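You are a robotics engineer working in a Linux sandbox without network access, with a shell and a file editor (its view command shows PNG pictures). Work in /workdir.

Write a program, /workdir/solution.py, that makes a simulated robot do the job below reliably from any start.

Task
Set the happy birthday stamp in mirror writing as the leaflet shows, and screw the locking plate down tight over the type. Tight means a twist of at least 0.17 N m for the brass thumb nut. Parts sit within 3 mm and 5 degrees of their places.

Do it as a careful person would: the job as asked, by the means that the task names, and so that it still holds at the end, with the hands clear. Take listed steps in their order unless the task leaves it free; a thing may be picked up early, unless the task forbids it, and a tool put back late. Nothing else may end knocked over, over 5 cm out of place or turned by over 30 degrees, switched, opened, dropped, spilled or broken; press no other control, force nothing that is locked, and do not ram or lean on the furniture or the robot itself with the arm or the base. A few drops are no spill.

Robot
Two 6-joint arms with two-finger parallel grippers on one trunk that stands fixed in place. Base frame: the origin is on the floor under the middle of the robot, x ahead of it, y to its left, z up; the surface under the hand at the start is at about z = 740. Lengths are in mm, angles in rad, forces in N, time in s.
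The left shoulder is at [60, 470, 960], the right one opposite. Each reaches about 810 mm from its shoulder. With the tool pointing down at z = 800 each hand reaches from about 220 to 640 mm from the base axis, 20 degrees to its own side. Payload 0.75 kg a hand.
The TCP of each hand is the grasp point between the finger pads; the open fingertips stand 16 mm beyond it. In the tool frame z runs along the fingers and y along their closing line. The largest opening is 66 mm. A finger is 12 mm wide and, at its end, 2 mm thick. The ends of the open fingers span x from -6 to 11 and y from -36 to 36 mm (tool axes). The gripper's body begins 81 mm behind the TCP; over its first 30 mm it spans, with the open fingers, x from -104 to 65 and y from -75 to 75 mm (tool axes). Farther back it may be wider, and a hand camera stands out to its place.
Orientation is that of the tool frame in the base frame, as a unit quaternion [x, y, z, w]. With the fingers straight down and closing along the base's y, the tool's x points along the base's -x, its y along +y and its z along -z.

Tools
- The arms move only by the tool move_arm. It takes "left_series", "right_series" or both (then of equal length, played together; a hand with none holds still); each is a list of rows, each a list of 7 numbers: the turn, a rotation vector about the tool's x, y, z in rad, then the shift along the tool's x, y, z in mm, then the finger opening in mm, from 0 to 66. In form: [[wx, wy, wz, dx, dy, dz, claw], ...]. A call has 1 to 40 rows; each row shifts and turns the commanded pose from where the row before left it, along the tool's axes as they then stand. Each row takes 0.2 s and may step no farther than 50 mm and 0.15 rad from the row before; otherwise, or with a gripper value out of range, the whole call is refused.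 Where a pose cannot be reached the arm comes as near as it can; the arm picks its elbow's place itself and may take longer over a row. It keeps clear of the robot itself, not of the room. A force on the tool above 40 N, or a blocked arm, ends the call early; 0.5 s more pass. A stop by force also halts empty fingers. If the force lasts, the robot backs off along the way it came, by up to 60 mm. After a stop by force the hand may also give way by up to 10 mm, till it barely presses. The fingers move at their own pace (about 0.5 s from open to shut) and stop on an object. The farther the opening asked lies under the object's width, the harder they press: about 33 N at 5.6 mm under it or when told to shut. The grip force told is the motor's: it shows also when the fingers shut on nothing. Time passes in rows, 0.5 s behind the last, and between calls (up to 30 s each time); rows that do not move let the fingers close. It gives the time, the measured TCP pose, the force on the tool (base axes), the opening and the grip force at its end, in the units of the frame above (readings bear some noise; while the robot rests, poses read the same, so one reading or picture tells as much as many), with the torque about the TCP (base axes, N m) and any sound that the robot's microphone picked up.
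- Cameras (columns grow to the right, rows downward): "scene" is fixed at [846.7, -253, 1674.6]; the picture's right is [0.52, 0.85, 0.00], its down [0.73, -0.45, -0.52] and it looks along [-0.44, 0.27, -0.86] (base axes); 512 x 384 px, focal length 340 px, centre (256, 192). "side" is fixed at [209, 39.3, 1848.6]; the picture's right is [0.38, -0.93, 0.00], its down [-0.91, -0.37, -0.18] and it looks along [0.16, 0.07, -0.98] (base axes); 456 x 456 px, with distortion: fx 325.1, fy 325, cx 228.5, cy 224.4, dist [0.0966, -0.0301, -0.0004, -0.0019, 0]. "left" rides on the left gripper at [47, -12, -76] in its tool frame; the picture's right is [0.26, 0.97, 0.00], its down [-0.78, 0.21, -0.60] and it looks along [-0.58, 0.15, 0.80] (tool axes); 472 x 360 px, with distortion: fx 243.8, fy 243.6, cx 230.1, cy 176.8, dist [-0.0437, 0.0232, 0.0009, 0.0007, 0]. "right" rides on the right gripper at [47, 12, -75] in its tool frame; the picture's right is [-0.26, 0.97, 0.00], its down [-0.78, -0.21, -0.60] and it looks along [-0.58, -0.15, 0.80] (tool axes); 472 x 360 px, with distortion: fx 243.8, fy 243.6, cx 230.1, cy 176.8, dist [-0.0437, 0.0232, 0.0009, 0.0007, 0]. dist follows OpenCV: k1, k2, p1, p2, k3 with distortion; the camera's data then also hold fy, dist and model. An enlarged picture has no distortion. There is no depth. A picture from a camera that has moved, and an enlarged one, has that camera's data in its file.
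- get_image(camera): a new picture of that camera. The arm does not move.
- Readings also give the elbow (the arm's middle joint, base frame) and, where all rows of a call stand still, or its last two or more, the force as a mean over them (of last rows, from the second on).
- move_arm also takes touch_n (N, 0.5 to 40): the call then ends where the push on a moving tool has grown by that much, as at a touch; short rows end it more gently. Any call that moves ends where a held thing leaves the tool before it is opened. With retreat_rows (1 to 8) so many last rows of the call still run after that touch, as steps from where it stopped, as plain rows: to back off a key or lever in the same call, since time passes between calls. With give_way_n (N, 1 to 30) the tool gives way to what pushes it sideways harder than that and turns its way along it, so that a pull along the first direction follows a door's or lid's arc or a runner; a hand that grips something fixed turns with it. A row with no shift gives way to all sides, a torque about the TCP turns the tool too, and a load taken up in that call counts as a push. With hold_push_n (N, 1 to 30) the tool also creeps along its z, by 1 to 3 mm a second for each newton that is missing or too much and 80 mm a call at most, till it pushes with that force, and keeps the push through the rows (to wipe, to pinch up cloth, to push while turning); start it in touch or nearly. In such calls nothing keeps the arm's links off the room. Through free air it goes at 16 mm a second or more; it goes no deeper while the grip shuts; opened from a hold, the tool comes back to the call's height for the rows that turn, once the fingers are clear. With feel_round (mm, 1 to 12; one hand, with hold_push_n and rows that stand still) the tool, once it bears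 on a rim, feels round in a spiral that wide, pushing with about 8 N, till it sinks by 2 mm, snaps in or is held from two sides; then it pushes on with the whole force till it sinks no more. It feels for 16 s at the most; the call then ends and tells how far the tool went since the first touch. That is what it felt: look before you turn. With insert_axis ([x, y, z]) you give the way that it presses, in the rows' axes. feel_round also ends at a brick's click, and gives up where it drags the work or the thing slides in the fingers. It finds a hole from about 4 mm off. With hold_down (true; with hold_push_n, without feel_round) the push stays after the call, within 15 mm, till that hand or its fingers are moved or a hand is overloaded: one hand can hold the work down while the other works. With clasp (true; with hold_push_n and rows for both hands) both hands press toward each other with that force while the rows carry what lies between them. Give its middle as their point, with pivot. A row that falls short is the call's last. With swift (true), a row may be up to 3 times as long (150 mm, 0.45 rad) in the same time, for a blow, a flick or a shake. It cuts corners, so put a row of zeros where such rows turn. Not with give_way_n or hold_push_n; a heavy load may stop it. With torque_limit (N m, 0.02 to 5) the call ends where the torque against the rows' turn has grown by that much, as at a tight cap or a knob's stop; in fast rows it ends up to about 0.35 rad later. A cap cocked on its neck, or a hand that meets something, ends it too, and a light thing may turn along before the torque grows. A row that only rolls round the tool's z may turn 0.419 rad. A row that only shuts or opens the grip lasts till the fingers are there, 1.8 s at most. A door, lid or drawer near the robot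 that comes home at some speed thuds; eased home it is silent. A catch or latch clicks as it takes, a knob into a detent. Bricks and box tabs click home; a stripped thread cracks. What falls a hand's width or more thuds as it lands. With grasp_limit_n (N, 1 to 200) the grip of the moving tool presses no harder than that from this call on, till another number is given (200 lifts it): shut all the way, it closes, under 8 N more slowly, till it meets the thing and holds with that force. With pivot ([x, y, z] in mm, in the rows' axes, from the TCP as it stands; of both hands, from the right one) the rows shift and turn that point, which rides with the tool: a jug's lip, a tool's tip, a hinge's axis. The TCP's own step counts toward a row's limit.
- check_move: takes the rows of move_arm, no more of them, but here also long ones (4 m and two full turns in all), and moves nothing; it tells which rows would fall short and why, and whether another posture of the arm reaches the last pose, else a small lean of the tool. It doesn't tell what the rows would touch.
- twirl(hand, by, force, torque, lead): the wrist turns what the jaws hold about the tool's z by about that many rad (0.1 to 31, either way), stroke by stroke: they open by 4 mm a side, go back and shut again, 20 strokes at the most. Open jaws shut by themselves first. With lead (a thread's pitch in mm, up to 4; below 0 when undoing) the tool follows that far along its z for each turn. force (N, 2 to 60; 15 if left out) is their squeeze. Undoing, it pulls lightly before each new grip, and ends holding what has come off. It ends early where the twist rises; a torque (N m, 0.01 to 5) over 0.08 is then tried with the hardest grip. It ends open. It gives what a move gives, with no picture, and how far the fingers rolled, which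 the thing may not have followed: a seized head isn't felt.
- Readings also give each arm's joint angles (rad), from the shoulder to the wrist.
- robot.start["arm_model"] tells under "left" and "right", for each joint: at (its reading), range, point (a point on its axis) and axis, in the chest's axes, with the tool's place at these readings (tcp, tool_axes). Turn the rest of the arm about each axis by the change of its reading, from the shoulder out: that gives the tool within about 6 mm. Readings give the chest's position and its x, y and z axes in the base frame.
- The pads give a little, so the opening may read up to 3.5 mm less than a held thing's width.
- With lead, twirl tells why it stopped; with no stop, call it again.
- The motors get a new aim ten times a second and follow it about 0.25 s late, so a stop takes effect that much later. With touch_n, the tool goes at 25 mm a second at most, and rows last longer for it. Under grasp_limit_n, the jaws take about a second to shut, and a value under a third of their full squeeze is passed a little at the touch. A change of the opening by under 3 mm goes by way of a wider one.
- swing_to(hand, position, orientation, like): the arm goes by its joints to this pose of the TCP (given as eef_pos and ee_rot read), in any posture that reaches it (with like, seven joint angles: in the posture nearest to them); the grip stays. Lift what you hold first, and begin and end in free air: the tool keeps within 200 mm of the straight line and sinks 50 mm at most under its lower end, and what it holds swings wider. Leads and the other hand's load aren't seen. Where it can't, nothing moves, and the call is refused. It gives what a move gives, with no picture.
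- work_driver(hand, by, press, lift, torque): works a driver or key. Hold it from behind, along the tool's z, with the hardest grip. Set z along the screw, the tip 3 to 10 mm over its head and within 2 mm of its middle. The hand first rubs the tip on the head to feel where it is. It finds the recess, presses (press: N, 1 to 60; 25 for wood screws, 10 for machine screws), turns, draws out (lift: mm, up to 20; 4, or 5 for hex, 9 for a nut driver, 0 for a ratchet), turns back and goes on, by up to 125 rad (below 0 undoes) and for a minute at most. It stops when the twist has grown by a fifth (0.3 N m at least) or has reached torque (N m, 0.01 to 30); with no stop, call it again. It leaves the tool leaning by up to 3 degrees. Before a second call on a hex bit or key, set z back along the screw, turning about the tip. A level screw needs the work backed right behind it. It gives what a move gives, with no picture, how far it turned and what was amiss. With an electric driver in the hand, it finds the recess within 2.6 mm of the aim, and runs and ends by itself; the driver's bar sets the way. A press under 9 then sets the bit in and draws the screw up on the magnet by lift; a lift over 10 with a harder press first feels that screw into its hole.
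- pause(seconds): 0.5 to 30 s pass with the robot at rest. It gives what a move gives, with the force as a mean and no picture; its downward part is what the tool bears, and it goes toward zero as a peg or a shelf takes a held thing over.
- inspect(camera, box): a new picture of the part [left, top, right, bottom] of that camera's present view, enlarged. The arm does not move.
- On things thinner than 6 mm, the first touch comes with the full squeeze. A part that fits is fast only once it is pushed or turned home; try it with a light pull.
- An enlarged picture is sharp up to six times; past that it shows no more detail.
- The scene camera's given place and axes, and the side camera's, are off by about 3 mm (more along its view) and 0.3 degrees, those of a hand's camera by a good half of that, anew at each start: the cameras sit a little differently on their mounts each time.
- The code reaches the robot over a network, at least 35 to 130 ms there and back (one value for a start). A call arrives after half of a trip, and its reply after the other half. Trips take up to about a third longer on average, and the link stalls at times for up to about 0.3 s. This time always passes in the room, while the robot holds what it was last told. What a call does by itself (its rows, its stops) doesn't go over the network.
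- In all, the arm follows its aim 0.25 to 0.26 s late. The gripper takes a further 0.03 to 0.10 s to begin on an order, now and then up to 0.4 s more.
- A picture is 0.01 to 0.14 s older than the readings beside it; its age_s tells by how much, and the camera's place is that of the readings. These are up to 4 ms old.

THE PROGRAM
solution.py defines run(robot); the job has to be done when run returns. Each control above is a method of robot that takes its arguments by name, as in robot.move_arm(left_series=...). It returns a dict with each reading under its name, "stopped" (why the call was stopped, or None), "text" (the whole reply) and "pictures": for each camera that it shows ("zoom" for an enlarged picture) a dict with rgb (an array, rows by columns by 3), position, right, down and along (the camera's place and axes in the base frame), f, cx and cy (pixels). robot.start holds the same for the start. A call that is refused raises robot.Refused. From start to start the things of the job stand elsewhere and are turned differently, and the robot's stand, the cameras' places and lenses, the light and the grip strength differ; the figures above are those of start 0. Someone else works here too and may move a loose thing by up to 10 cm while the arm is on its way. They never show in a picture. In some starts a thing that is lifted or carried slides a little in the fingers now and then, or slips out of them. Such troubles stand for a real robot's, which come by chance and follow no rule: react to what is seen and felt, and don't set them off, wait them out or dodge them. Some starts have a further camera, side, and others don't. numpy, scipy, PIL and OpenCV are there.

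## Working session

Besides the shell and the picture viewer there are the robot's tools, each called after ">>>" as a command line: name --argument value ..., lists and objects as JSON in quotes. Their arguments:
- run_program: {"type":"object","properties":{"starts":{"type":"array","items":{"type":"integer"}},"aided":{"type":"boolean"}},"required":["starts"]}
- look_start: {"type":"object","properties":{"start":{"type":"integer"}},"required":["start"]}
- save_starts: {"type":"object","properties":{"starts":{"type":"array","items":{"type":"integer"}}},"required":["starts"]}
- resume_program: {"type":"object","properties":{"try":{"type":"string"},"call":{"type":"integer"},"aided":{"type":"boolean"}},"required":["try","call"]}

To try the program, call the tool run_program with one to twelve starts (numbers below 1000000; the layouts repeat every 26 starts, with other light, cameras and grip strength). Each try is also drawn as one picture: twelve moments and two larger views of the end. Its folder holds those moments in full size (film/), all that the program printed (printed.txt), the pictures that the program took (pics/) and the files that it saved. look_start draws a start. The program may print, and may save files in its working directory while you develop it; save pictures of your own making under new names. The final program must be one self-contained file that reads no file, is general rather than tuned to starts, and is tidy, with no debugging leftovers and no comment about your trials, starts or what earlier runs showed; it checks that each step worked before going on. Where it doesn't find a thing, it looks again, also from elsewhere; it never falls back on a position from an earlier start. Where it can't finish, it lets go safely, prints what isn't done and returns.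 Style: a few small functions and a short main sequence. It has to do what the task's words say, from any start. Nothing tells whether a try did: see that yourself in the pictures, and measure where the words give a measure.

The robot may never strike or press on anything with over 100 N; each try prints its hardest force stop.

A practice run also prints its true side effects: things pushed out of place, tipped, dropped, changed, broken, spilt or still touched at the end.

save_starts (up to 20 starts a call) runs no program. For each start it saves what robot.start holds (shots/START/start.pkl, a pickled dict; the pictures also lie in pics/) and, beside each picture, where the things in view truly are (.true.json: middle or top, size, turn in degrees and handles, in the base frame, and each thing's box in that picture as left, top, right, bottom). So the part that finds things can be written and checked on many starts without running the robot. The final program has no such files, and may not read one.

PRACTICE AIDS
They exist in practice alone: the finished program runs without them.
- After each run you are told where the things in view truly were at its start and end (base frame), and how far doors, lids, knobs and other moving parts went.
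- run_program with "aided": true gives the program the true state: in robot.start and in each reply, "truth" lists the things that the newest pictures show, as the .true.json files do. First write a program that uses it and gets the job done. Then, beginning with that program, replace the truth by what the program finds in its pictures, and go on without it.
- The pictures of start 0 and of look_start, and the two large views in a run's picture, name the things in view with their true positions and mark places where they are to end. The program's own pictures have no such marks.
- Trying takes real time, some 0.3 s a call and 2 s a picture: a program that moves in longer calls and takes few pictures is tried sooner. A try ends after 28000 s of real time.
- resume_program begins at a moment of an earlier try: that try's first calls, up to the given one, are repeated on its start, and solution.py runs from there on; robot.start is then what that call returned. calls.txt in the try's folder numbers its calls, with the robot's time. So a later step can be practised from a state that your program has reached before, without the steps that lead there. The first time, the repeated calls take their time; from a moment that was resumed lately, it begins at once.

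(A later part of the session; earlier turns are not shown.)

```bash
cd /workdir; ls; wc -l src/*.py; cat src/a_geom.py src/c_things.py src/d_arm.py
```

```text
an1.py
an10.py
an11.py
an12.py
an13.py
an14.py
an15.py
an16.py
an17.py
an18.py
an19.py
an2.py
an20.py
an21.py
an22.py
an23.py
an24.py
an25.py
an26.py
an27.py
an28.py
an29.py
an3.py
an30.py
an31.py
an32.py
an33.py
an34.py
an35.py
an36.py
an37.py
an4.py
an40.py
an41.py
an42.py
an43.py
an44.py
an5.py
an6.py
an7.py
an8.py
an9.py
bposes.pkl
cal.pkl
ck.py
data.pkl
dbg.py
dev.py
e1.py
e2.py
e3.py
e4.py
e5.py
e6.py
ed.py
faces.pkl
lg.sh
lib
lint.py
log.txt
main.py
main_std.py
mk.sh
mock.py
mon.sh
mon.txt
mont.py
o1.txt
o2.txt
off.py
pics
plantest.py
plates.pkl
points.pkl
res18_1.pkl
res18_26.pkl
res18_29.pkl
res18_36.pkl
res18_38.pkl
res18_41.pkl
res18_42.pkl
runs
sh.py
shots
solution.py
src
src_bak030
src_bak032
start0
tw.py
v
   59 src/a_geom.py
  266 src/b_vision.py
   61 src/c_things.py
  205 src/d_arm.py
   99 src/e_calib.py
   82 src/f_find.py
  218 src/g_world.py
  158 src/h_plan.py
  408 src/i_skills.py
  233 src/j_main.py
 1789 total
import contextlib
import itertools

import cv2
import numpy as np
from scipy.optimize import least_squares
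from scipy.spatial.transform import Rotation

X, Y, Z = np.eye(3)
DOWN = np.diag([-1.0, 1.0, -1.0])
rad, norm = np.radians, np.linalg.norm


class GaveUp(Exception):
    pass


# ---------------------------------------------------------------- poses (4 x 4, mm)

def rot(vector):
    return cv2.Rodrigues(np.asarray(vector, float))[0]


def frame(turn=np.eye(3), place=(0, 0, 0)):
    pose = np.eye(4)
    pose[:3, :3], pose[:3, 3] = turn, place
    return pose


def shift(*place):
    return frame(place=place)


def spin(vector):
    return frame(rot(vector))


def inv(pose):
    return frame(pose[:3, :3].T, -pose[:3, :3].T @ pose[:3, 3])


def apply(pose, points):
    return np.asarray(points, float) @ pose[:3, :3].T + pose[:3, 3]


def twist(step):
    return frame(rot(step[3:]), step[:3])


def untwist(pose):
    turn = pose[:3, :3]
    sine = (turn - turn.T)[[2, 0, 1], [1, 2, 0]] / 2
    angle = np.arctan2(norm(sine), (np.trace(turn) - 1) / 2)
    vector = sine / np.sinc(angle / np.pi) if angle < 3 else cv2.Rodrigues(turn.copy())[0].ravel()
    return np.r_[pose[:3, 3], vector]


def heading(pose):
    return np.arctan2(pose[1, 0], pose[0, 0])


# ---------------------------------------------------------------- the things

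TABLE, BOARD = 740, 749
FLOOR, RIM, PLATE_SEAT, NUT_SEAT, STUD_TOP, TYPE_TOP = 12, 17, 19, 23, 38, 45.5        # heights in the holder
LEAST, FIRM = 0.26, 0.31        # N m as the wrist reads them, friction included: tight if held for long, or if held at all
LEAFLET_STEPS = [["leaf", "flower", "H", "A", "P"], ["P", "Y", "flower", "leaf"], ["B", "I", "R", "T"], ["H", "D", "A", "Y"]]
POCKETS = [((n - 1) * 8.4 - i * 16.8, y) for n, y in ((9, 16.8), (8, -16.8)) for i in range(n)]
STUDS = (112, -112)
STROKES = {
    "P": [[(4, -5), (4, 5), (-1.5, 5), (-3.5, 3.7), (-3.5, 0.7), (-1.5, -0.5), (4, -0.5)]],
    "Y": [[(-4, 5), (0, -0.2), (4, 5)], [(0, -0.2), (0, -5)]],
    "B": [[(-1.5, 0.3), (-4, -1.3), (-4, -3.4), (-2, -5), (4, -5), (4, 5), (-1.5, 5), (-3.2, 3.6), (-3.2, 1.5), (-1.5, 0.3),
           (4, 0.3)]],
    "I": [[(-2.6, 5), (2.6, 5)], [(0, 5), (0, -5)], [(-2.6, -5), (2.6, -5)]],
    "H": [[(-4, -5), (-4, 5)], [(4, -5), (4, 5)], [(-4, 0), (4, 0)]],
    "A": [[(-4.1, -5), (0, 5), (4.1, -5)], [(-2.7, -2), (2.7, -2)]],
    "R": [[(4, -5), (4, 5), (-1.5, 5), (-3.5, 3.7), (-3.5, 0.8), (-1.5, -0.4), (4, -0.4)], [(-0.3, -0.5), (-4, -5)]],
    "T": [[(-4, 5), (4, 5)], [(0, 5), (0, -5)]],
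    "D": [[(4, -5), (4, 5), (-0.5, 5), (-4, 2.3), (-4, -2.3), (-0.5, -5), (4, -5)]],
    "leaf": [[(x * (1 - y * y / 25), y) for y in range(-5, 6)] for x in (-2.6, -1.2, 1.2, 2.6)],
    "flower": [[(x, y)] + [(x + u, y + v) for u, v, _ in circle(1, 0)] for x, y, _ in circle(3.5, 0, n=12)[1::2] + [(0, 0, 0)]]}
INKS = {"flower": (0.5, -1, 0.4), "leaf": (-1, 0.7, -0.1)}        # how their colours stand out, in log RGB
SYMMETRIC = ("H", "I", "leaf", "flower")

TYPE_BOXES = np.array([[(-6.9, -10.85, 0), (6.9, 10.85, 5.9)], [(-6.9, -7.4, 5.9), (6.9, 7.4, 29.6)],
                       [(-6.1, -6.6, 29.6), (6.1, 6.6, 31.6)]])
TYPE_LINES = box_lines(TYPE_BOXES[1]) + rectangle(-6.1, 6.1, -6.6, 6.6, 31.6)
TYPE = Shape(box_lines(TYPE_BOXES[0]) + TYPE_LINES, TYPE_BOXES, 1.5)
NUT_PARTS = [(6.8, 0, 4), (12, 4, 14)]        # hub and disc: radius, bottom, top
NUT = Shape([line for radius, z in [(3.9, 0), (6.8, 0), (12, 4), (12, 14), (3.9, 14)] for line in loop(circle(radius, z, n=int(3.4 * radius)))]
            + [line for radius, low, high in NUT_PARTS for line in zip(circle(radius, low, n=24), circle(radius, high, n=24))],
            [[(-x, -y, low), (x, y, high)] for radius, low, high in NUT_PARTS for x, y, _ in circle(radius, 0, n=24)[1:6]], 2.5, is_round=True)
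PLATE_TOP = (rectangle(-126, 126, -29, 29, 4) + rectangle(-76, 76, -29, 29, 4)[1::2]
             + [((-76, y, 4), (76, y, 4)) for y in (-24.9, -8.7, 8.7, 24.9)])
PLATE_BOXES = np.array([[(-126, -29, 0), (-76.2, 29, 4)], [(76.2, -29, 0), (126, 29, 4)], [(-126, -8.7, 0), (126, 8.7, 4)],
                        [(-126, 24.9, 0), (126, 29, 4)], [(-126, -29, 0), (126, -24.9, 4)]])
PLATE = Shape(PLATE_TOP + rectangle(-126, 126, -29, 29, 0) + [line for x in STUDS for line in loop(circle(3.9, 4, x, 8))],
              PLATE_BOXES, (5, 3, 3))
WORK_BOARD = Shape(rectangle(-160, 160, -340, 340, 0), [[(-160, -340, -9), (160, 340, 0)]], 8)
LEAFLET = Shape(rectangle(0, 297, -210, 210, 0) + rectangle(197, 229, 73, 194, 0) + rectangle(27, 60, -195, -73, 0)
                + rectangle(104, 140, 83, 200, 0), [[(0, -210, -3), (297, 210, 0)]], 6)


def stamp_with(parts):
    """The holder with the parts that are in it. The few edges across its length are marked more densely."""
    lines = rectangle(-127, 127, -34.6, 34.6, RIM)[1:]
    boxes = [[(-127, -34.6, 0), (127, 34.6, RIM)]] + [[(x - 3, -3, RIM), (x + 3, 3, STUD_TOP)] for x in STUDS]
    stripe, free = rectangle(-99.2, 99.2, -34, -29.8, RIM + 0.5), set(POCKETS)
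    for part in parts:
        place = part.pose[:3, 3]
        boxes += list(part.shape.boxes + place)
        free = {pocket for pocket in free if norm(place[:2] - pocket) > 1}
        lines += [line + place for line in (PLATE_TOP if part.shape is PLATE else TYPE_LINES)]
    signed = [(b, a) for y in (16.8, -16.8) for a, b in rectangle(-127, 127, y - 11.6, y + 11.6, RIM)[::2]]
    signed += [(b, a) for x, y in sorted(free) for a, b in rectangle(x - 7.65, x + 7.65, y - 11.6, y + 11.6, RIM)[1::2]]
    return Shape(lines, boxes, (7, 3, 6), signed + stripe + stripe[1::2] * 4)


HOLDER = stamp_with([])


# ---------------------------------------------------------------- the arms

JOINTS = [0, 1, 3, 4, 5, 6]
LINKS = np.array([(0, 0, 0), (59.55, 0, 300), (0, 0, 300), (0, 0, 0), (0, 0, 0), (0, 0, 199.7)])
SAG = np.array([0, 4.1, 3, 12, 8, 0]) * 1e-5           # rad per mm of the hand's lever
STRAIGHTEST = 0.375                                    # the least elbow reading that the arm follows well
FRICTION = np.array([4.7, 11.6, 6.7, 1.3, 1.2, 6.5]) * 1e-3


def quaternion(pose):
    vector = untwist(pose)[3:]
    return [*map(float, vector * np.sinc(norm(vector) / 2 / np.pi) / 2), float(np.cos(norm(vector) / 2))]


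class Arm:
    """One arm. Poses are true ones: `offset` and `mount` hold what calibration found."""

    def __init__(self, robot, name):
        model = robot.start["arm_model"][name]
        self.robot, self.name, self.side = robot, name, 1 if name == "right" else -1
        self.shoulder = np.add(model["point"][1], np.round(robot.start["chest position"]))
        self.limits = np.array(model["range"])[JOINTS].T
        self.offset, self.way, self.claw, self.parked = np.zeros(6), np.zeros(6), 66, False
        self.read(robot.start)
        self.aim, self.lens = self.joints, robot.start["pictures"][name]
        self.mount = self.nominal_mount = inv(self.pose) @ camera_pose(self.lens)
        self.normal = np.tile(np.eye(2) * 2, (6, 1, 1))
        self.moment = 2 * np.c_[SAG * 300, FRICTION]

    def read(self, reply):
        self.joints = np.array(reply[self.name + "_joint angles"])[JOINTS]
        self.gap, self.pose = reply[self.name + "_finger_gap"], self.chain(self.joints + self.offset)[0]
        self.torque = -self.chain(self.joints)[0][:3, 2] @ reply[self.name + "_wrist_torque"]
        return reply

    def chain(self, joints):
        """The tool's pose, and each joint's axis and place."""
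        turn, place, axes, places = np.eye(3), self.shoulder, [], []
        for angle, axis, link in zip(joints, (Z * self.side, Y, Y, Z * self.side, Y, Z * self.side), LINKS):
            axes.append(turn @ axis)
            places.append(place)
            turn = turn @ rot(axis * angle)
            place = place + turn @ link
        return frame(turn, place), np.array(axes), np.array(places)

    def solutions(self, poses):
        """The joint readings for many tool poses, and the room left: mm of reach, or centiradians of a joint."""
        wrist, upper = poses[:, :3, 3] - LINKS[5, 2] * poses[:, :3, 2] - self.shoulder, norm(LINKS[1])
        span, crook = norm(wrist, axis=1), np.arctan2(LINKS[1, 0], LINKS[1, 2])
        reach = norm(upper * Z + rot(Y * (STRAIGHTEST + self.offset[2] - crook)) @ LINKS[2])
        waist, bend = np.arctan2(wrist[:, 1], wrist[:, 0]), np.arccos((np.minimum(span, reach) ** 2 - upper ** 2 - 9e4) / (600 * upper))
        lift = np.arccos(wrist[:, 2] / span) - np.arctan2(300 * np.sin(bend), upper + 300 * np.cos(bend))
        hand = Rotation.from_euler("ZY", np.c_[waist, lift + bend]).inv().as_matrix() @ poses[:, :3, :3]
        joints = np.c_[self.side * waist, lift - crook, bend + crook, self.side * np.arctan2(hand[:, 1, 2], hand[:, 0, 2]),
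                       np.arccos(hand[:, 2, 2]), self.side * np.arctan2(hand[:, 2, 1], -hand[:, 2, 0])] - self.offset
        angles = np.c_[joints - self.limits[0], self.limits[1] - joints, 1.8 - abs(joints[:, 3]), joints[:, 4] - 0.25]
        return joints, np.c_[reach - span, span - 130, 100 * angles - 3].min(1)

    def solve(self, pose, margin=1):
        joints, room = self.solutions(pose[None])
        return joints[0] if room[0] > margin else None

    def drag(self, joints):
        """What pulls each joint off its aim: the hand's lever and the way it last turned."""
        pose, axes, places = self.chain(joints)
        return np.c_[np.cross(axes, apply(pose, -110 * Z) - places)[:, 2] / 300, self.way]

    def gains(self):
        return np.linalg.solve(self.normal, self.moment[..., None])[..., 0]

    def play(self, aims, claw=None, **options):
        """Sends joint aims as rows, one row each unless it is too long."""
        self.claw, self.parked, rows = self.claw if claw is None else float(claw), False, []
        for start, end in zip([self.aim, *aims], aims):
            step = untwist(inv(self.chain(start)[0]) @ self.chain(end)[0])
            n = 1 + int(max(norm(step[:3]) / 48, norm(step[3:]) / (0.145 if any((end - start)[:5]) else 0.41)))
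            rows += [[*(np.r_[step[3:], rot(-step[3:] * k / n) @ step[:3]] / n).round(7).tolist(), self.claw] for k in range(n)]
        self.aim = aims[-1]
        for i in range(0, len(rows), 40):
            reply = self.read(self.robot.move_arm(**{self.name + "_series": rows[i:i + 40]}, **options))
            if reply["stopped"]:
                say("stopped", reply["stopped"])
                self.way = np.zeros(6)
                self.aim = self.joints + (self.drag(self.joints) * self.gains()).sum(1)
                self.resync()
                break
        return reply

    def follow(self, path, claw=None, pace=40, **options):
        """Goes through joint readings, easing out, with aims that allow for sag and friction."""
        path = np.array([self.joints, *path])
        fine = np.concatenate([np.linspace(a, b, 4, endpoint=False) for a, b in zip(path, path[1:])] + [path[-1:]])
        poses = [self.chain(joints)[0] for joints in fine]
        steps = np.array([untwist(inv(a) @ b) for a, b in zip(poses, poses[1:])])
        rows = np.r_[0, np.cumsum(np.maximum(norm(steps[:, :3], axis=1) / pace, norm(steps[:, 3:], axis=1) / 0.125))]
        ease = min(1, rows[-1]) * np.array([0.4, 0.1, 0])
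        marks = np.r_[np.linspace(0, max(rows[-1] - 1, 0), int(np.ceil(rows[-1])))[1:], rows[-1] - ease]
        gains, anchor, aims = self.gains(), self.joints.copy(), []
        for joints in np.array([np.interp(marks, rows, column) for column in fine.T]).T:
            turning = abs(joints - anchor) > 0.002
            self.way[turning], anchor[turning] = np.sign(joints - anchor)[turning], joints[turning]
            if not aims:
                aims.append(self.joints + (self.drag(self.joints) * gains).sum(1))
            aims.append(joints + (self.drag(joints) * gains).sum(1))
        reply = self.play(aims, claw, **options)
        if not reply["stopped"] and pace >= 40 and abs(self.joints - path[-1]).max() > 0.022:
            say("resync", (self.joints - path[-1]) * 1e3)
            self.resync()
        elif not reply["stopped"] and pace >= 40:
            drag = self.drag(self.joints) * (abs(path[-1] - path[-2]) > 0.01)[:, None]
            self.normal += drag[:, :, None] * drag[:, None]
            self.moment += drag * (self.aim - self.joints)[:, None]
        return reply

    def straight(self, start, end):
        """Joint readings along the straight line between two tool poses, as far as it is in reach."""
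        step = untwist(inv(start) @ end)
        n = 1 + int(max(norm(step[:3]) / 12, norm(step[3:]) / 0.1))
        joints, room = self.solutions(np.array([start @ twist(step * k / n) for k in range(1, n + 1)]))
        return list(joints[room > -8]) or [self.joints]

    def line(self, pose, claw=None, pace=15, **options):
        return self.follow(self.straight(self.pose, pose), claw, pace, **options)

    def rates(self, point):
        """How a point on the tool shifts and turns with each joint."""
        _, axes, places = self.chain(self.joints + self.offset)
        return np.c_[np.cross(axes, point - places), axes].T

    def trim(self, point, step, turn=0.0, sink=0.0):
        """Joint changes that move a point on the tool sideways and turn it, by the wrist, and sink it, by the shoulder."""
        rates, change = self.rates(point), np.zeros(6)
        change[1] = -sink / rates[2, 1]
        change[3:] = np.linalg.solve(rates[[0, 1, 5], 3:], np.r_[step[:2], turn] - rates[[0, 1, 5], 1] * change[1])
        return np.clip(change, -0.08, 0.08)

    def nudge(self, change, rows=1):
        """Turns joints by small amounts, against their friction, and leaves them all at ease so that none creeps on."""
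        friction, way = self.gains()[:, 1], np.sign(change) * (abs(change) > 0.001)
        start, self.way = self.aim - self.way * friction, np.zeros(6)
        pushed = np.linspace(start, start + change, rows + 1)[1:] + way * friction
        return self.play([*pushed, pushed[-1], start + change])

    def relax(self, ease):
        """Stops pressing: the aims come to where the joints are, but for `ease`, by which they differ in free air."""
        self.way = np.zeros(6)
        return self.play([self.joints + ease])

    def wiggle_down(self, point, miss, turn, depth, radius, sway):
        """Moves a point on the tool by `miss`, then presses it `depth` deeper while the wrist circles for the opening."""
        start = self.aim + self.trim(point, miss, turn, -miss[2])
        start[1] += (1 - self.way[1]) * self.gains()[1, 1]
        self.way[1], sink, aims = 1, self.trim(point, 0 * X, 0, depth), [(self.aim + start) / 2, start]
        for k in range(15):
            size, share = min(1, (k + 2) / 8, (14 - k) / 2), np.full(6, k / 14)
            share[1] = min(1, (k + 1) * 1.7 / depth)
            aims.append(start + sink * share + size * self.trim(point, rot(Z * k * 1.05) @ X * radius, sway * np.sin(k * 1.7)))
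        return self.play(aims)

    def rolled(self):
        return self.aim[5] * self.side

    def roll(self, angle, step, claw, **options):
        """Sets the fingers, then turns the last joint alone to `angle`, counted clockwise from above."""
        change = (angle - self.rolled()) * self.side
        turns = np.linspace(0, change, 1 + int(np.ceil(abs(change) / step)))
        return self.play([self.aim + np.eye(6)[5] * turn for turn in turns], claw, **options)

    def resync(self):
        """Sets the commanded pose anew, as rows only tell its changes."""
        pose, like = self.chain(self.aim)[0], np.insert(self.aim, 2, 0).tolist()
        with contextlib.suppress(self.robot.Refused):
            self.read(self.robot.swing_to(hand=self.name, position=pose[:3, 3].tolist(), orientation=quaternion(pose), like=like))

    def grip(self, claw, **options):
        return self.play([self.aim] * 2, claw, **options)

    def look(self, point, zoom):
        """An enlarged picture round a point, with the fingers masked."""
        camera = self.pose @ self.mount
        reply = self.robot.inspect(camera=self.name, box=zoom_box(self.lens, camera, point, zoom))
        view = View(reply["pictures"]["zoom"], camera)
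        for side, part in itertools.product((1, -1), FINGER):
            view.hide(apply(self.pose, (part + Y * (self.gap / 2 + 0.3)) * [1, side, 1]))
        return view

    def vantage(self, point, distance, yaw=0.0, slant=0):
        """The steepest pose in reach, from `slant` degrees on, from which the camera sees a point above the fingers."""
        home = np.cross(Z, self.shoulder - point)
        for lean in rad(np.arange(slant, 70, 5)):
            turn = rot(home / norm(home) * lean) @ rot(Z * yaw) @ np.array([Y, X, -Z])
            pose = frame(turn, point) @ shift(0, 0, -distance) @ spin(-0.4 * X) @ inv(self.mount)
            if self.solve(pose, 8) is not None:
                return pose
        return None

    def home(self):
        return frame(DOWN, self.shoulder + [200, -40 * self.side, 40])

    def go_home(self):
        """Parks the hand, which has to be high above the table."""
        self.follow([self.solve(self.home())], 66)
        self.parked = True
```

```bash
cd /workdir; cat src/i_skills.py
```

```text
# ---------------------------------------------------------------- taking and putting

def refit(shape, view, pose, reach, spread):
    """A thing up to `reach` mm from where it is expected: how well it is seen, and its pose."""
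    scale = view.focal / norm(pose[:3, 3] - view.pose[:3, 3])
    found = [fit(shape, view, start, spread) for start in [pose] + search(shape, view, [pose], 4 * round(reach * scale / 4), 4, 1)]
    return best(found if shape is PLATE else [(likeness(shape, view, pose), pose) for _, pose in found])


def settle(arm, pose, claw=None):
    """Moves the tool straight to a pose and takes out what is left sideways with the wrist."""
    for _ in range(2):
        arm.line(pose, claw)
        tip = apply(arm.pose, 12 * Z)
        miss = apply(pose, 12 * Z) - tip
        say("  settle", miss)
        if abs(miss[2]) < 2:
            break
    if norm(miss[:2]) > 1.3:
        arm.play([arm.aim + arm.trim(tip, miss)])


def check_load(bench, view, loose=False):
    """Measures how the load sits in the fingers, more freely if it may sit `loose`; False if it is gone."""
    arm, load = bench.load
    if arm.gap < 8:
        say("  GONE", arm.gap)
        bench.load, bench.lost = None, (bench.lost + arm.pose[:3, 3]) * [0.5, 0.5, 0] + BOARD * Z
        return False
    bench.lost = arm.pose[:3, 3]
    pose, axes, pivot = arm.pose @ load.pose, arm.pose[:3, :3], arm.pose @ shift(2, 0, 12)
    if load.shape is TYPE:
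        view.hide(apply(pose, corners_of([(-9, -8, 8), (9, 8, 34)])), False)

    def rated(score, seen):
        sure, name, _ = read_glyph(view, seen, [load.name]) if load.name in STROKES else (0, None, None)
        return score * (min(1, sure / 0.62) if name else 1), seen

    spread = (2, 1, 2, 0.012, 0.015, 0.012) if loose else (0.4, 0.3, 0.4, 0.006, 0.012, 0.006)
    score, seen = rated(*fit(load.shape, view, pose, spread, axes=axes))
    if score < 0.45 or loose:
        angles = np.arange(-24, 25, 1.5 if load.shape is PLATE else 4) if score < 0.45 else [0]
        poses = [pivot @ spin(Y * angle) @ inv(pivot) @ pose for angle in rad(angles)]
        poses = search(load.shape, view, poses, 32, 4, 4)
        other = best(rated(*fit(load.shape, view, p, (3, 3, 3, 0.012, 0.04, 0.012), axes=axes)) for p in poses)
        if other[0] > max(score + 0.1 * (not loose), 0.5) and abs((other[1] - pose)[:3, 3] @ axes[:, 1]) < 3:
            score, seen = other
    say("  held", score, deg(inv(pose) @ seen), arm.gap)
    if score > 0.4:
        load.pose = inv(arm.pose) @ seen
    return True


def look_again(bench, arm, thing, pose):
    """Checks from close by that a thing is at a pose, and enters it as it is seen. False if it is not there."""
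    view = bench.look_at(arm, apply(pose, thing.shape.middle), 1 if thing.shape is PLATE else 1.5)
    score, seen = refit(thing.shape, view, pose, 12, (8, 8, 6, 0.04, 0.04, 0.1))
    note("hover", view, [(thing.shape, seen)], score)
    say("  hover", score, deg(inv(pose) @ seen))
    bench.things = [other for other in bench.things if other is not thing]
    there = score > (0.23 if leans(pose) else 0.35)
    if there:
        thing.score = 0
        bench.update(thing, view, score, seen)
    elif thing.shape is PLATE:
        thing.pose = bench.locate(PLATE, pose, "plate")
    else:
        bench.observe(view)
        return False
    bench.things.append(thing)
    return there


def pick(bench, thing, goals):
    """Takes a thing. Gives where it is to go and whether that is one of the goals, or None if it is not in the hand."""
    for _ in range(4):
        cost, arm, tool, k, destination, final = plan(bench, thing, goals)
        say("plan", thing.name, thing.middle().round(), arm.name, cost, final, "tilt", np.degrees(np.arccos(-tool[2, 2])), k)
        if not np.isfinite(cost):
            bench.things.remove(thing)
            return None
        bench.travel(arm, backed(tool), 66)
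        before, name = thing.pose, thing.name
        if not look_again(bench, arm, thing, before) or thing.name != name:
            return None
        change = untwist(inv(before) @ thing.pose)
        tool = thing.pose @ inv(before) @ tool
        if norm(change[:3]) < 10 and norm(change[3:]) < 0.12 and arm.solve(tool, 0) is not None:
            break
    grasps, lying, bench.origin = GRASPS[thing.shape], thing.pose, thing.pose
    width, grasp = grasps.widths[k], grasps.poses[k]
    if thing.shape is PLATE:
        settle(arm, shift(0, 0, 10) @ tool)
    settle(arm, tool, opening(width, 9.5))
    arm.grip(0)
    if abs(arm.gap + 1 - width) > 2.5:
        say("  missed", arm.gap)
        arm.grip(opening(width, 9.5))
        arm.line(backed(arm.pose))
        bench.things.remove(thing)
        return None
    held, grip = inv(arm.pose) @ lying, apply(grasp, (2, 0, 10))
    turn = rot(np.cross(held[:3, :3] @ grasp[:3, 1], Y)) @ held[:3, :3]
    thing.pose, bench.load = frame(turn, apply(held, grip) * [1, 0, 1]) @ shift(*-grip), (arm, thing)
    if thing.shape is not PLATE or final:
        arm.line(shift(0, 0, PLATE_HOVER if thing.shape is PLATE else HOVER) @ arm.pose)
        view = bench.look_at(arm, apply(arm.pose, 16 * Z), 1 if thing.shape is PLATE else 2)
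        kept = check_load(bench, view, True)
        note("lifted", view, [(thing.shape, arm.pose @ thing.pose)])
        if not kept:
            thing.pose = lying
            return None
    bench.things.remove(thing)
    return destination, final


def let_go(arm, play):
    """Opens the fingers by `play` a side and draws the hand back."""
    arm.grip(min(66, arm.gap + 2 * play + 1.2))
    arm.line(backed(arm.pose))


def put_down(bench, pose):
    """Sets the load down, or slides the plate on its battens, and looks how it lies."""
    arm, load = bench.load
    pose, settled = (pose, pose) if load.shape is PLATE else resting_place(bench, pose)
    if load.shape is not PLATE or norm((arm.pose @ load.pose - pose)[:3, 3]) > 60:
        bench.travel(arm, shift(0, 0, HOVER) @ pose @ inv(load.pose))
        if not check_load(bench, bench.look_at(arm, apply(arm.pose, 16 * Z), 2)):
            return
        if load.shape is not PLATE:
            pose, settled = resting_place(bench, settled)
            if norm((arm.pose @ load.pose - pose)[:2, 3]) > 20:
                bench.travel(arm, shift(0, 0, HOVER) @ pose @ inv(load.pose))
    arm.line(shift(0, 0, 1.5 if load.shape is PLATE else -3) @ pose @ inv(load.pose), pace=12)
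    say("  put", deg(inv(pose) @ arm.pose @ load.pose))
    load.pose, bench.load, bench.lost = settled, None, settled[:3, 3]
    let_go(arm, 8)
    arm.grip(66)
    look_again(bench, arm, load, settled)


# ---------------------------------------------------------------- fitting parts to the holder

def track_holder(bench, view, point, anew=False, turn=1.5):
    """Measures the holder, which may have shifted, or turned about a point by some degrees. False if it is not seen.

    `anew` means that it has been out of sight, so that it may be far off.
    """
    stamp, old, lift = bench.stamp, bench.holder, 1.5 if anew else 0.7
    poses = [shift(*point) @ spin(Z * angle) @ shift(*-point) @ old for angle in rad(np.arange(-turn, turn + 0.1, 1.5))]
    poses = [old] + glide(stamp, view, poses, 8, 8, 1, 4) + (glide(stamp, view, [old], 105, 12, 1.5, 3) if anew else [])
    found = [fit(stamp, view, pose, (2, 2, lift, 0.008, 0.008, 0.02), (4, 3, 2, 2)) for pose in poses]

    def moved(pose):
        return apply(pose @ inv(old), point) - point

    score, holder = max(found, key=lambda f: evidence(stamp, view, f[1]) - min(0.6 * norm(moved(f[1])), 8) - (moved(f[1])[2] / lift) ** 2)
    say("  holder", score, deg(inv(old) @ holder))
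    if score < 0.35 or norm(moved(holder)) > 11:
        return False
    bench.holder = level(holder, holder[2, 3])
    return True


def relocate(bench):
    bench.holder = level(bench.locate(bench.stamp, bench.holder, "holder"), BOARD)


def view_holder(bench, x, slant=0):
    """Measures the holder afresh in a picture from above of the place `x` along it, and gives that picture."""
    for _ in range(3):
        point = apply(bench.holder, (x, 0, 30))
        view = bench.view_from_above(point, 190, 1.5, heading(bench.holder) % np.pi - np.pi / 2, slant)
        if view:
            view.blocks = []
            seen = track_holder(bench, view, point, True, 6)
            view.blocks = [(bench.holder, bench.stamp.boxes)]
            note("above", view, [(bench.stamp, bench.holder)])
            if seen:
                return view
        relocate(bench)
    raise GaveUp("the holder is not to be seen")


def sight(bench, goal, zoom, anew=False):
    """Takes a picture and gives the load's pose relative to its goal, or None if the load or the holder is gone."""
    arm, load = bench.load
    view = bench.look_at(arm, apply(arm.pose, 30 * Z), zoom)
    if not check_load(bench, view, anew):
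        return None
    pose, view.blocks = arm.pose @ load.pose, []
    view.cover(load.shape, pose, 0.8)
    seen = track_holder(bench, view, pose[:3, 3], anew)
    say("   load", deg(inv(bench.holder @ goal) @ pose))
    note("sight", view, [(load.shape, pose), (bench.stamp, bench.holder)], 0, arm.name, arm.joints, arm.aim, goal)
    return untwist(inv(bench.holder @ goal) @ pose) if seen else None


def over(bench, goal, height, aside=0):
    """The tool's pose that holds the load above its goal."""
    return bench.holder @ shift(aside, 0, height) @ goal @ inv(bench.load[1].pose)


def arrive(bench, goal, height, zoom, aside=0):
    """Brings the load above its goal and gives its offset from it; looks for the holder if that has been moved."""
    arm = bench.load[0]
    for _ in range(3):
        bench.travel(arm, over(bench, goal, height, aside))
        offset = sight(bench, goal, zoom, True)
        if offset is not None or not bench.load:
            return offset
        relocate(bench)
    return None


def press_in(bench, goal, offset, entry, depth, radius, sway=0.0):
    """Lowers the load, now at `offset` from its goal, to the height `entry` and works it `depth` down from there."""
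    arm, load = bench.load
    foot = (arm.pose @ load.pose)[:3, 3]
    arm.wiggle_down(foot, apply(bench.holder @ goal, entry * Z) - foot, -offset[5] * (load.shape is not NUT), depth, radius, sway)


def insert(bench, goal):
    """Lowers the held type into its pocket, steering by the hand's camera. True if it is in."""
    arm, entry, pressed, inside = bench.load[0], RIM - FLOOR, 0, 0
    aside = 3 * np.sign([goal[0, 3] - t.pose[0, 3] for t in bench.placed if norm(t.pose[:3, 3] - goal[:3, 3]) < 20]).sum()
    offset = arrive(bench, goal, HOVER + 2, 1.2, aside)
    for _ in range(12):
        if offset is None:
            return False
        if offset[2] < 3.5 and norm(offset[:2]) < 2.2:
            if offset[2] < 1.8 or inside:
                return True
            press_in(bench, goal, offset, offset[2], 4, 1.2)
            inside += 1
        elif offset[2] > entry + 7 or norm(offset[:2]) > 4.5 or pressed % 2:
            if offset[2] < entry + 3:
                arm.line(over(bench, goal, entry + 14, aside / 2))
            arm.line(over(bench, goal, entry + 3.5, aside / 3))
            pressed += pressed % 2
        else:
            press_in(bench, goal, offset, entry, 5, 2.4 + 0.2 * pressed, 0.004 * pressed)
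            pressed += 1
        offset = sight(bench, goal, 1.6)
    return False


def line_up(bench, goal, height):
    """Steers the load by the wrist till the shoulder alone would sink it to `height` over its goal. Gives its offset."""
    arm, load = bench.load
    for k in range(8):
        offset = sight(bench, goal, 1.1)
        if offset is None:
            return None
        foot = (arm.pose @ load.pose)[:3, 3]
        miss = apply(bench.holder @ goal, height * Z) - foot
        change = arm.trim(foot, miss, -offset[5], -miss[2]) * [0, 0, 0, 1, 1, 1]
        step = arm.rates(foot) @ change
        say("  line", step[:3] @ bench.holder[:3, :3], step[5] * 1000)
        if (abs(np.r_[step[:3] @ bench.holder[:3, :2], step[5]]) < np.array([0.9, 0.5, 0.006]) * (1 + k / 6)).all():
            break
        arm.nudge(change)
    return offset


def lay_plate(bench, goal):
    """Lowers the held plate over the types and studs; lifts it and begins anew where it sticks. True if it is down."""
    arm, load = bench.load
    offset, gate = arrive(bench, goal, PLATE_HOVER, 1.1), TYPE_TOP - 2 - goal[2, 3]
    for _ in range(6):
        if offset is None:
            return False
        lowering = np.eye(6)[1] / -arm.rates((arm.pose @ load.pose)[:3, 3])[2, 1]
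        arm.follow([arm.solutions(over(bench, goal, gate)[None])[0][0] - 10 * lowering], pace=15)
        arm.nudge(np.zeros(6))
        offset = line_up(bench, goal, gate)
        if offset is None:
            return False
        ease, stuck = arm.aim - arm.joints, 0
        arm.nudge(lowering * (offset[2] - gate + 2), 5)
        offset = sight(bench, goal, 1.1)
        while offset is not None and offset[2] > 2.5 and stuck < 4:
            height, through = offset[2], offset[2] + goal[2, 3] < STUD_TOP - 4
            press_in(bench, goal, offset, height, height + 2 if through else 6, 1.3 + 0.4 * stuck, 0.006 + 0.002 * stuck)
            arm.relax(ease)
            offset = sight(bench, goal, 1.1)
            stuck = stuck + 1 if offset is not None and offset[2] > height - 2 else 0
        if offset is None or offset[2] < 4.5:
            return offset is not None
        arm.line(shift(0, 0, gate + 22 - offset[2]) @ arm.pose)
        offset = sight(bench, goal, 1.1, True)
    return False


def start_nut(bench, goal):
    """Puts the held nut on a stud. True if it has slipped over the stud's end."""
    arm, pressed = bench.load[0], 0
    offset = arrive(bench, goal, 25, 1.3)
    for _ in range(12):
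        if offset is None:
            return False
        if offset[2] < -3.5 and norm(offset[:2]) < 4.5:
            return True
        if offset[2] > 7 or norm(offset[:2]) > 4 or pressed % 2:
            if offset[2] < 3:
                arm.line(shift(0, 0, 14) @ arm.pose)
            arm.line(over(bench, goal, 4))
            pressed += pressed % 2
        else:
            press_in(bench, goal, offset, 0, 5, 1.8 + 0.2 * pressed)
            pressed += 1
        offset = sight(bench, goal, 1.3)
    return False


# ---------------------------------------------------------------- screwing

def see_nut(bench, arm, x, height):
    """Looks at the nut on the stud at `x`, expected at a height. Gives its pose, or None if it is not there."""
    stud = bench.holder @ shift(x, 0, height)
    view = arm.look(stud[:3, 3], 1.2)
    score, nut = refit(NUT, view, stud, 9, (3, 3, 3, 0.02, 0.02, 0.01))
    view.cover(NUT, nut, 1)
    tracked = track_holder(bench, view, stud[:3, 3], turn=9)
    note("nut", view, [(NUT, nut), (bench.stamp, bench.holder)], score)
    say("  nut", score, deg(inv(bench.holder) @ nut), deg(inv(arm.pose) @ nut)[:3])
    if score < 0.3 or tracked and norm((nut - bench.holder @ shift(x, 0, 0))[:2, 3]) > 7:
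        return None
    return nut


def centre_on_nut(bench, arm, x, height):
    """Brings the open fingers round the nut, just clear of the plate. Gives the nut's height, or None if it is not seen."""
    for _ in range(4):
        nut = see_nut(bench, arm, x, height)
        if nut is not None:
            height, tip = np.clip((inv(bench.holder) @ nut)[2, 3], NUT_SEAT, STUD_TOP), apply(arm.pose, 12 * Z)
            miss = apply(nut, 7 * Z) - tip
            if norm(miss[:2]) < 4 and -3 < miss[2] < 1.8 + np.clip(height - NUT_SEAT - 1.5, 0, 3):
                arm.nudge(arm.trim(tip, miss * (norm(miss[:2]) > 1.2), 0, -miss[2] * (miss[2] < -1.5)))
                return height
        point = apply(bench.holder, (x, 0, height + 7)) if nut is None else tip + miss
        tool = frame(rot(np.cross(arm.pose[:3, 2], -Z)) @ arm.pose[:3, :3], point) @ shift(0, 0, -12)
        arm.line(shift(0, 0, 18) @ arm.pose, 46)
        arm.line(shift(0, 0, 18) @ tool)
        if nut is not None:
            settle(arm, tool, 40)
    return None


def run_down(bench, arm, x):
    """Spins the nut down its stud, nearly a turn at a stroke, until it meets the plate. False if there is no nut."""
    height, met = STUD_TOP - 7, 0
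    arm.roll(2.75, 0.4, 0, torque_limit=0.08)
    for _ in range(20):
        arm.roll(-2.75, 0.4, 40)
        height = centre_on_nut(bench, arm, x, height)
        if height is None:
            return False
        stopped = arm.roll(2.75, 0.4 if height > NUT_SEAT + 3 else 0.145, 0, torque_limit=0.07)["stopped"]
        met = met + 1 if stopped else 0
        say("  stroke", arm.rolled(), arm.gap, arm.torque)
        if met and height < NUT_SEAT + 1.5 * met:
            return True
    raise GaveUp("a nut does not run down its stud")


def grip_stud(bench, arm, x, upright):
    """Takes hold of a stud or the nut on it; if `upright`, with the tool vertical and its slim side toward the other stud."""
    pose, grasps = shift(x, 0, NUT_SEAT + (0.8 if upright else 2)), GRASPS[NUT]
    for _ in range(3):
        costs, tools = rate(bench, bench.relief(), NUT, bench.holder @ pose, 8)
        costs = costs[bench.arms.index(arm)] + (10 * grasps.final + 100 * np.sign(x) * grasps.poses[:, 0, 0] if upright else 0)
        k = np.argmin(costs)
        if not np.isfinite(costs[k]):
            raise GaveUp("a stud is out of reach")
        bench.fly(arm, backed(tools[k]), 66)
        if track_holder(bench, arm.look(apply(bench.holder, pose[:3, 3]), 1.1), tools[k][:3, 3], True, 6):
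            settle(arm, bench.holder @ pose @ grasps.poses[k], 42)
            arm.grip(0)
            say("  stud", arm.name, arm.gap, arm.rolled(), k)
            if arm.gap > (20 if upright else 3):
                return
            let_go(arm, 20)
        elif not any(other.gap < 30 for other in bench.arms):
            relocate(bench)
    raise GaveUp("a stud could not be gripped")


def tighten(arm):
    """Turns the gripped nut in small steps until the wrist feels enough twist, and grips it anew. True if it did at once."""
    middle, twists = np.clip(arm.rolled(), -2.6, 2.6), []
    forces = []
    while len(twists) < 120 and min(twists[-2:] + [0] * (len(twists) < 2)) < FIRM and min(twists[-4:] + [0] * (len(twists) < 4)) < LEAST:
        if arm.rolled() > middle + 0.33:
            arm.roll(middle - 0.35, 0.4, 36)
            arm.grip(0)
            forces.append("|")
        arm.roll(arm.rolled() + (0.05 if max(twists[-2:], default=0) > 0.11 else 0.1), 0.06, 0)
        twists.append(arm.torque)
        forces.append(f"{arm.torque * 100:.0f}({norm(STATE['last'][arm.name + '_contact_force'][:2]):.0f},{STATE['last'][arm.name + '_contact_force'][2]:.0f})")
    say("  twists", arm.name, *forces)
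    arm.roll(middle, 0.4, 36)
    arm.grip(0)
    return len(twists) <= 5
```

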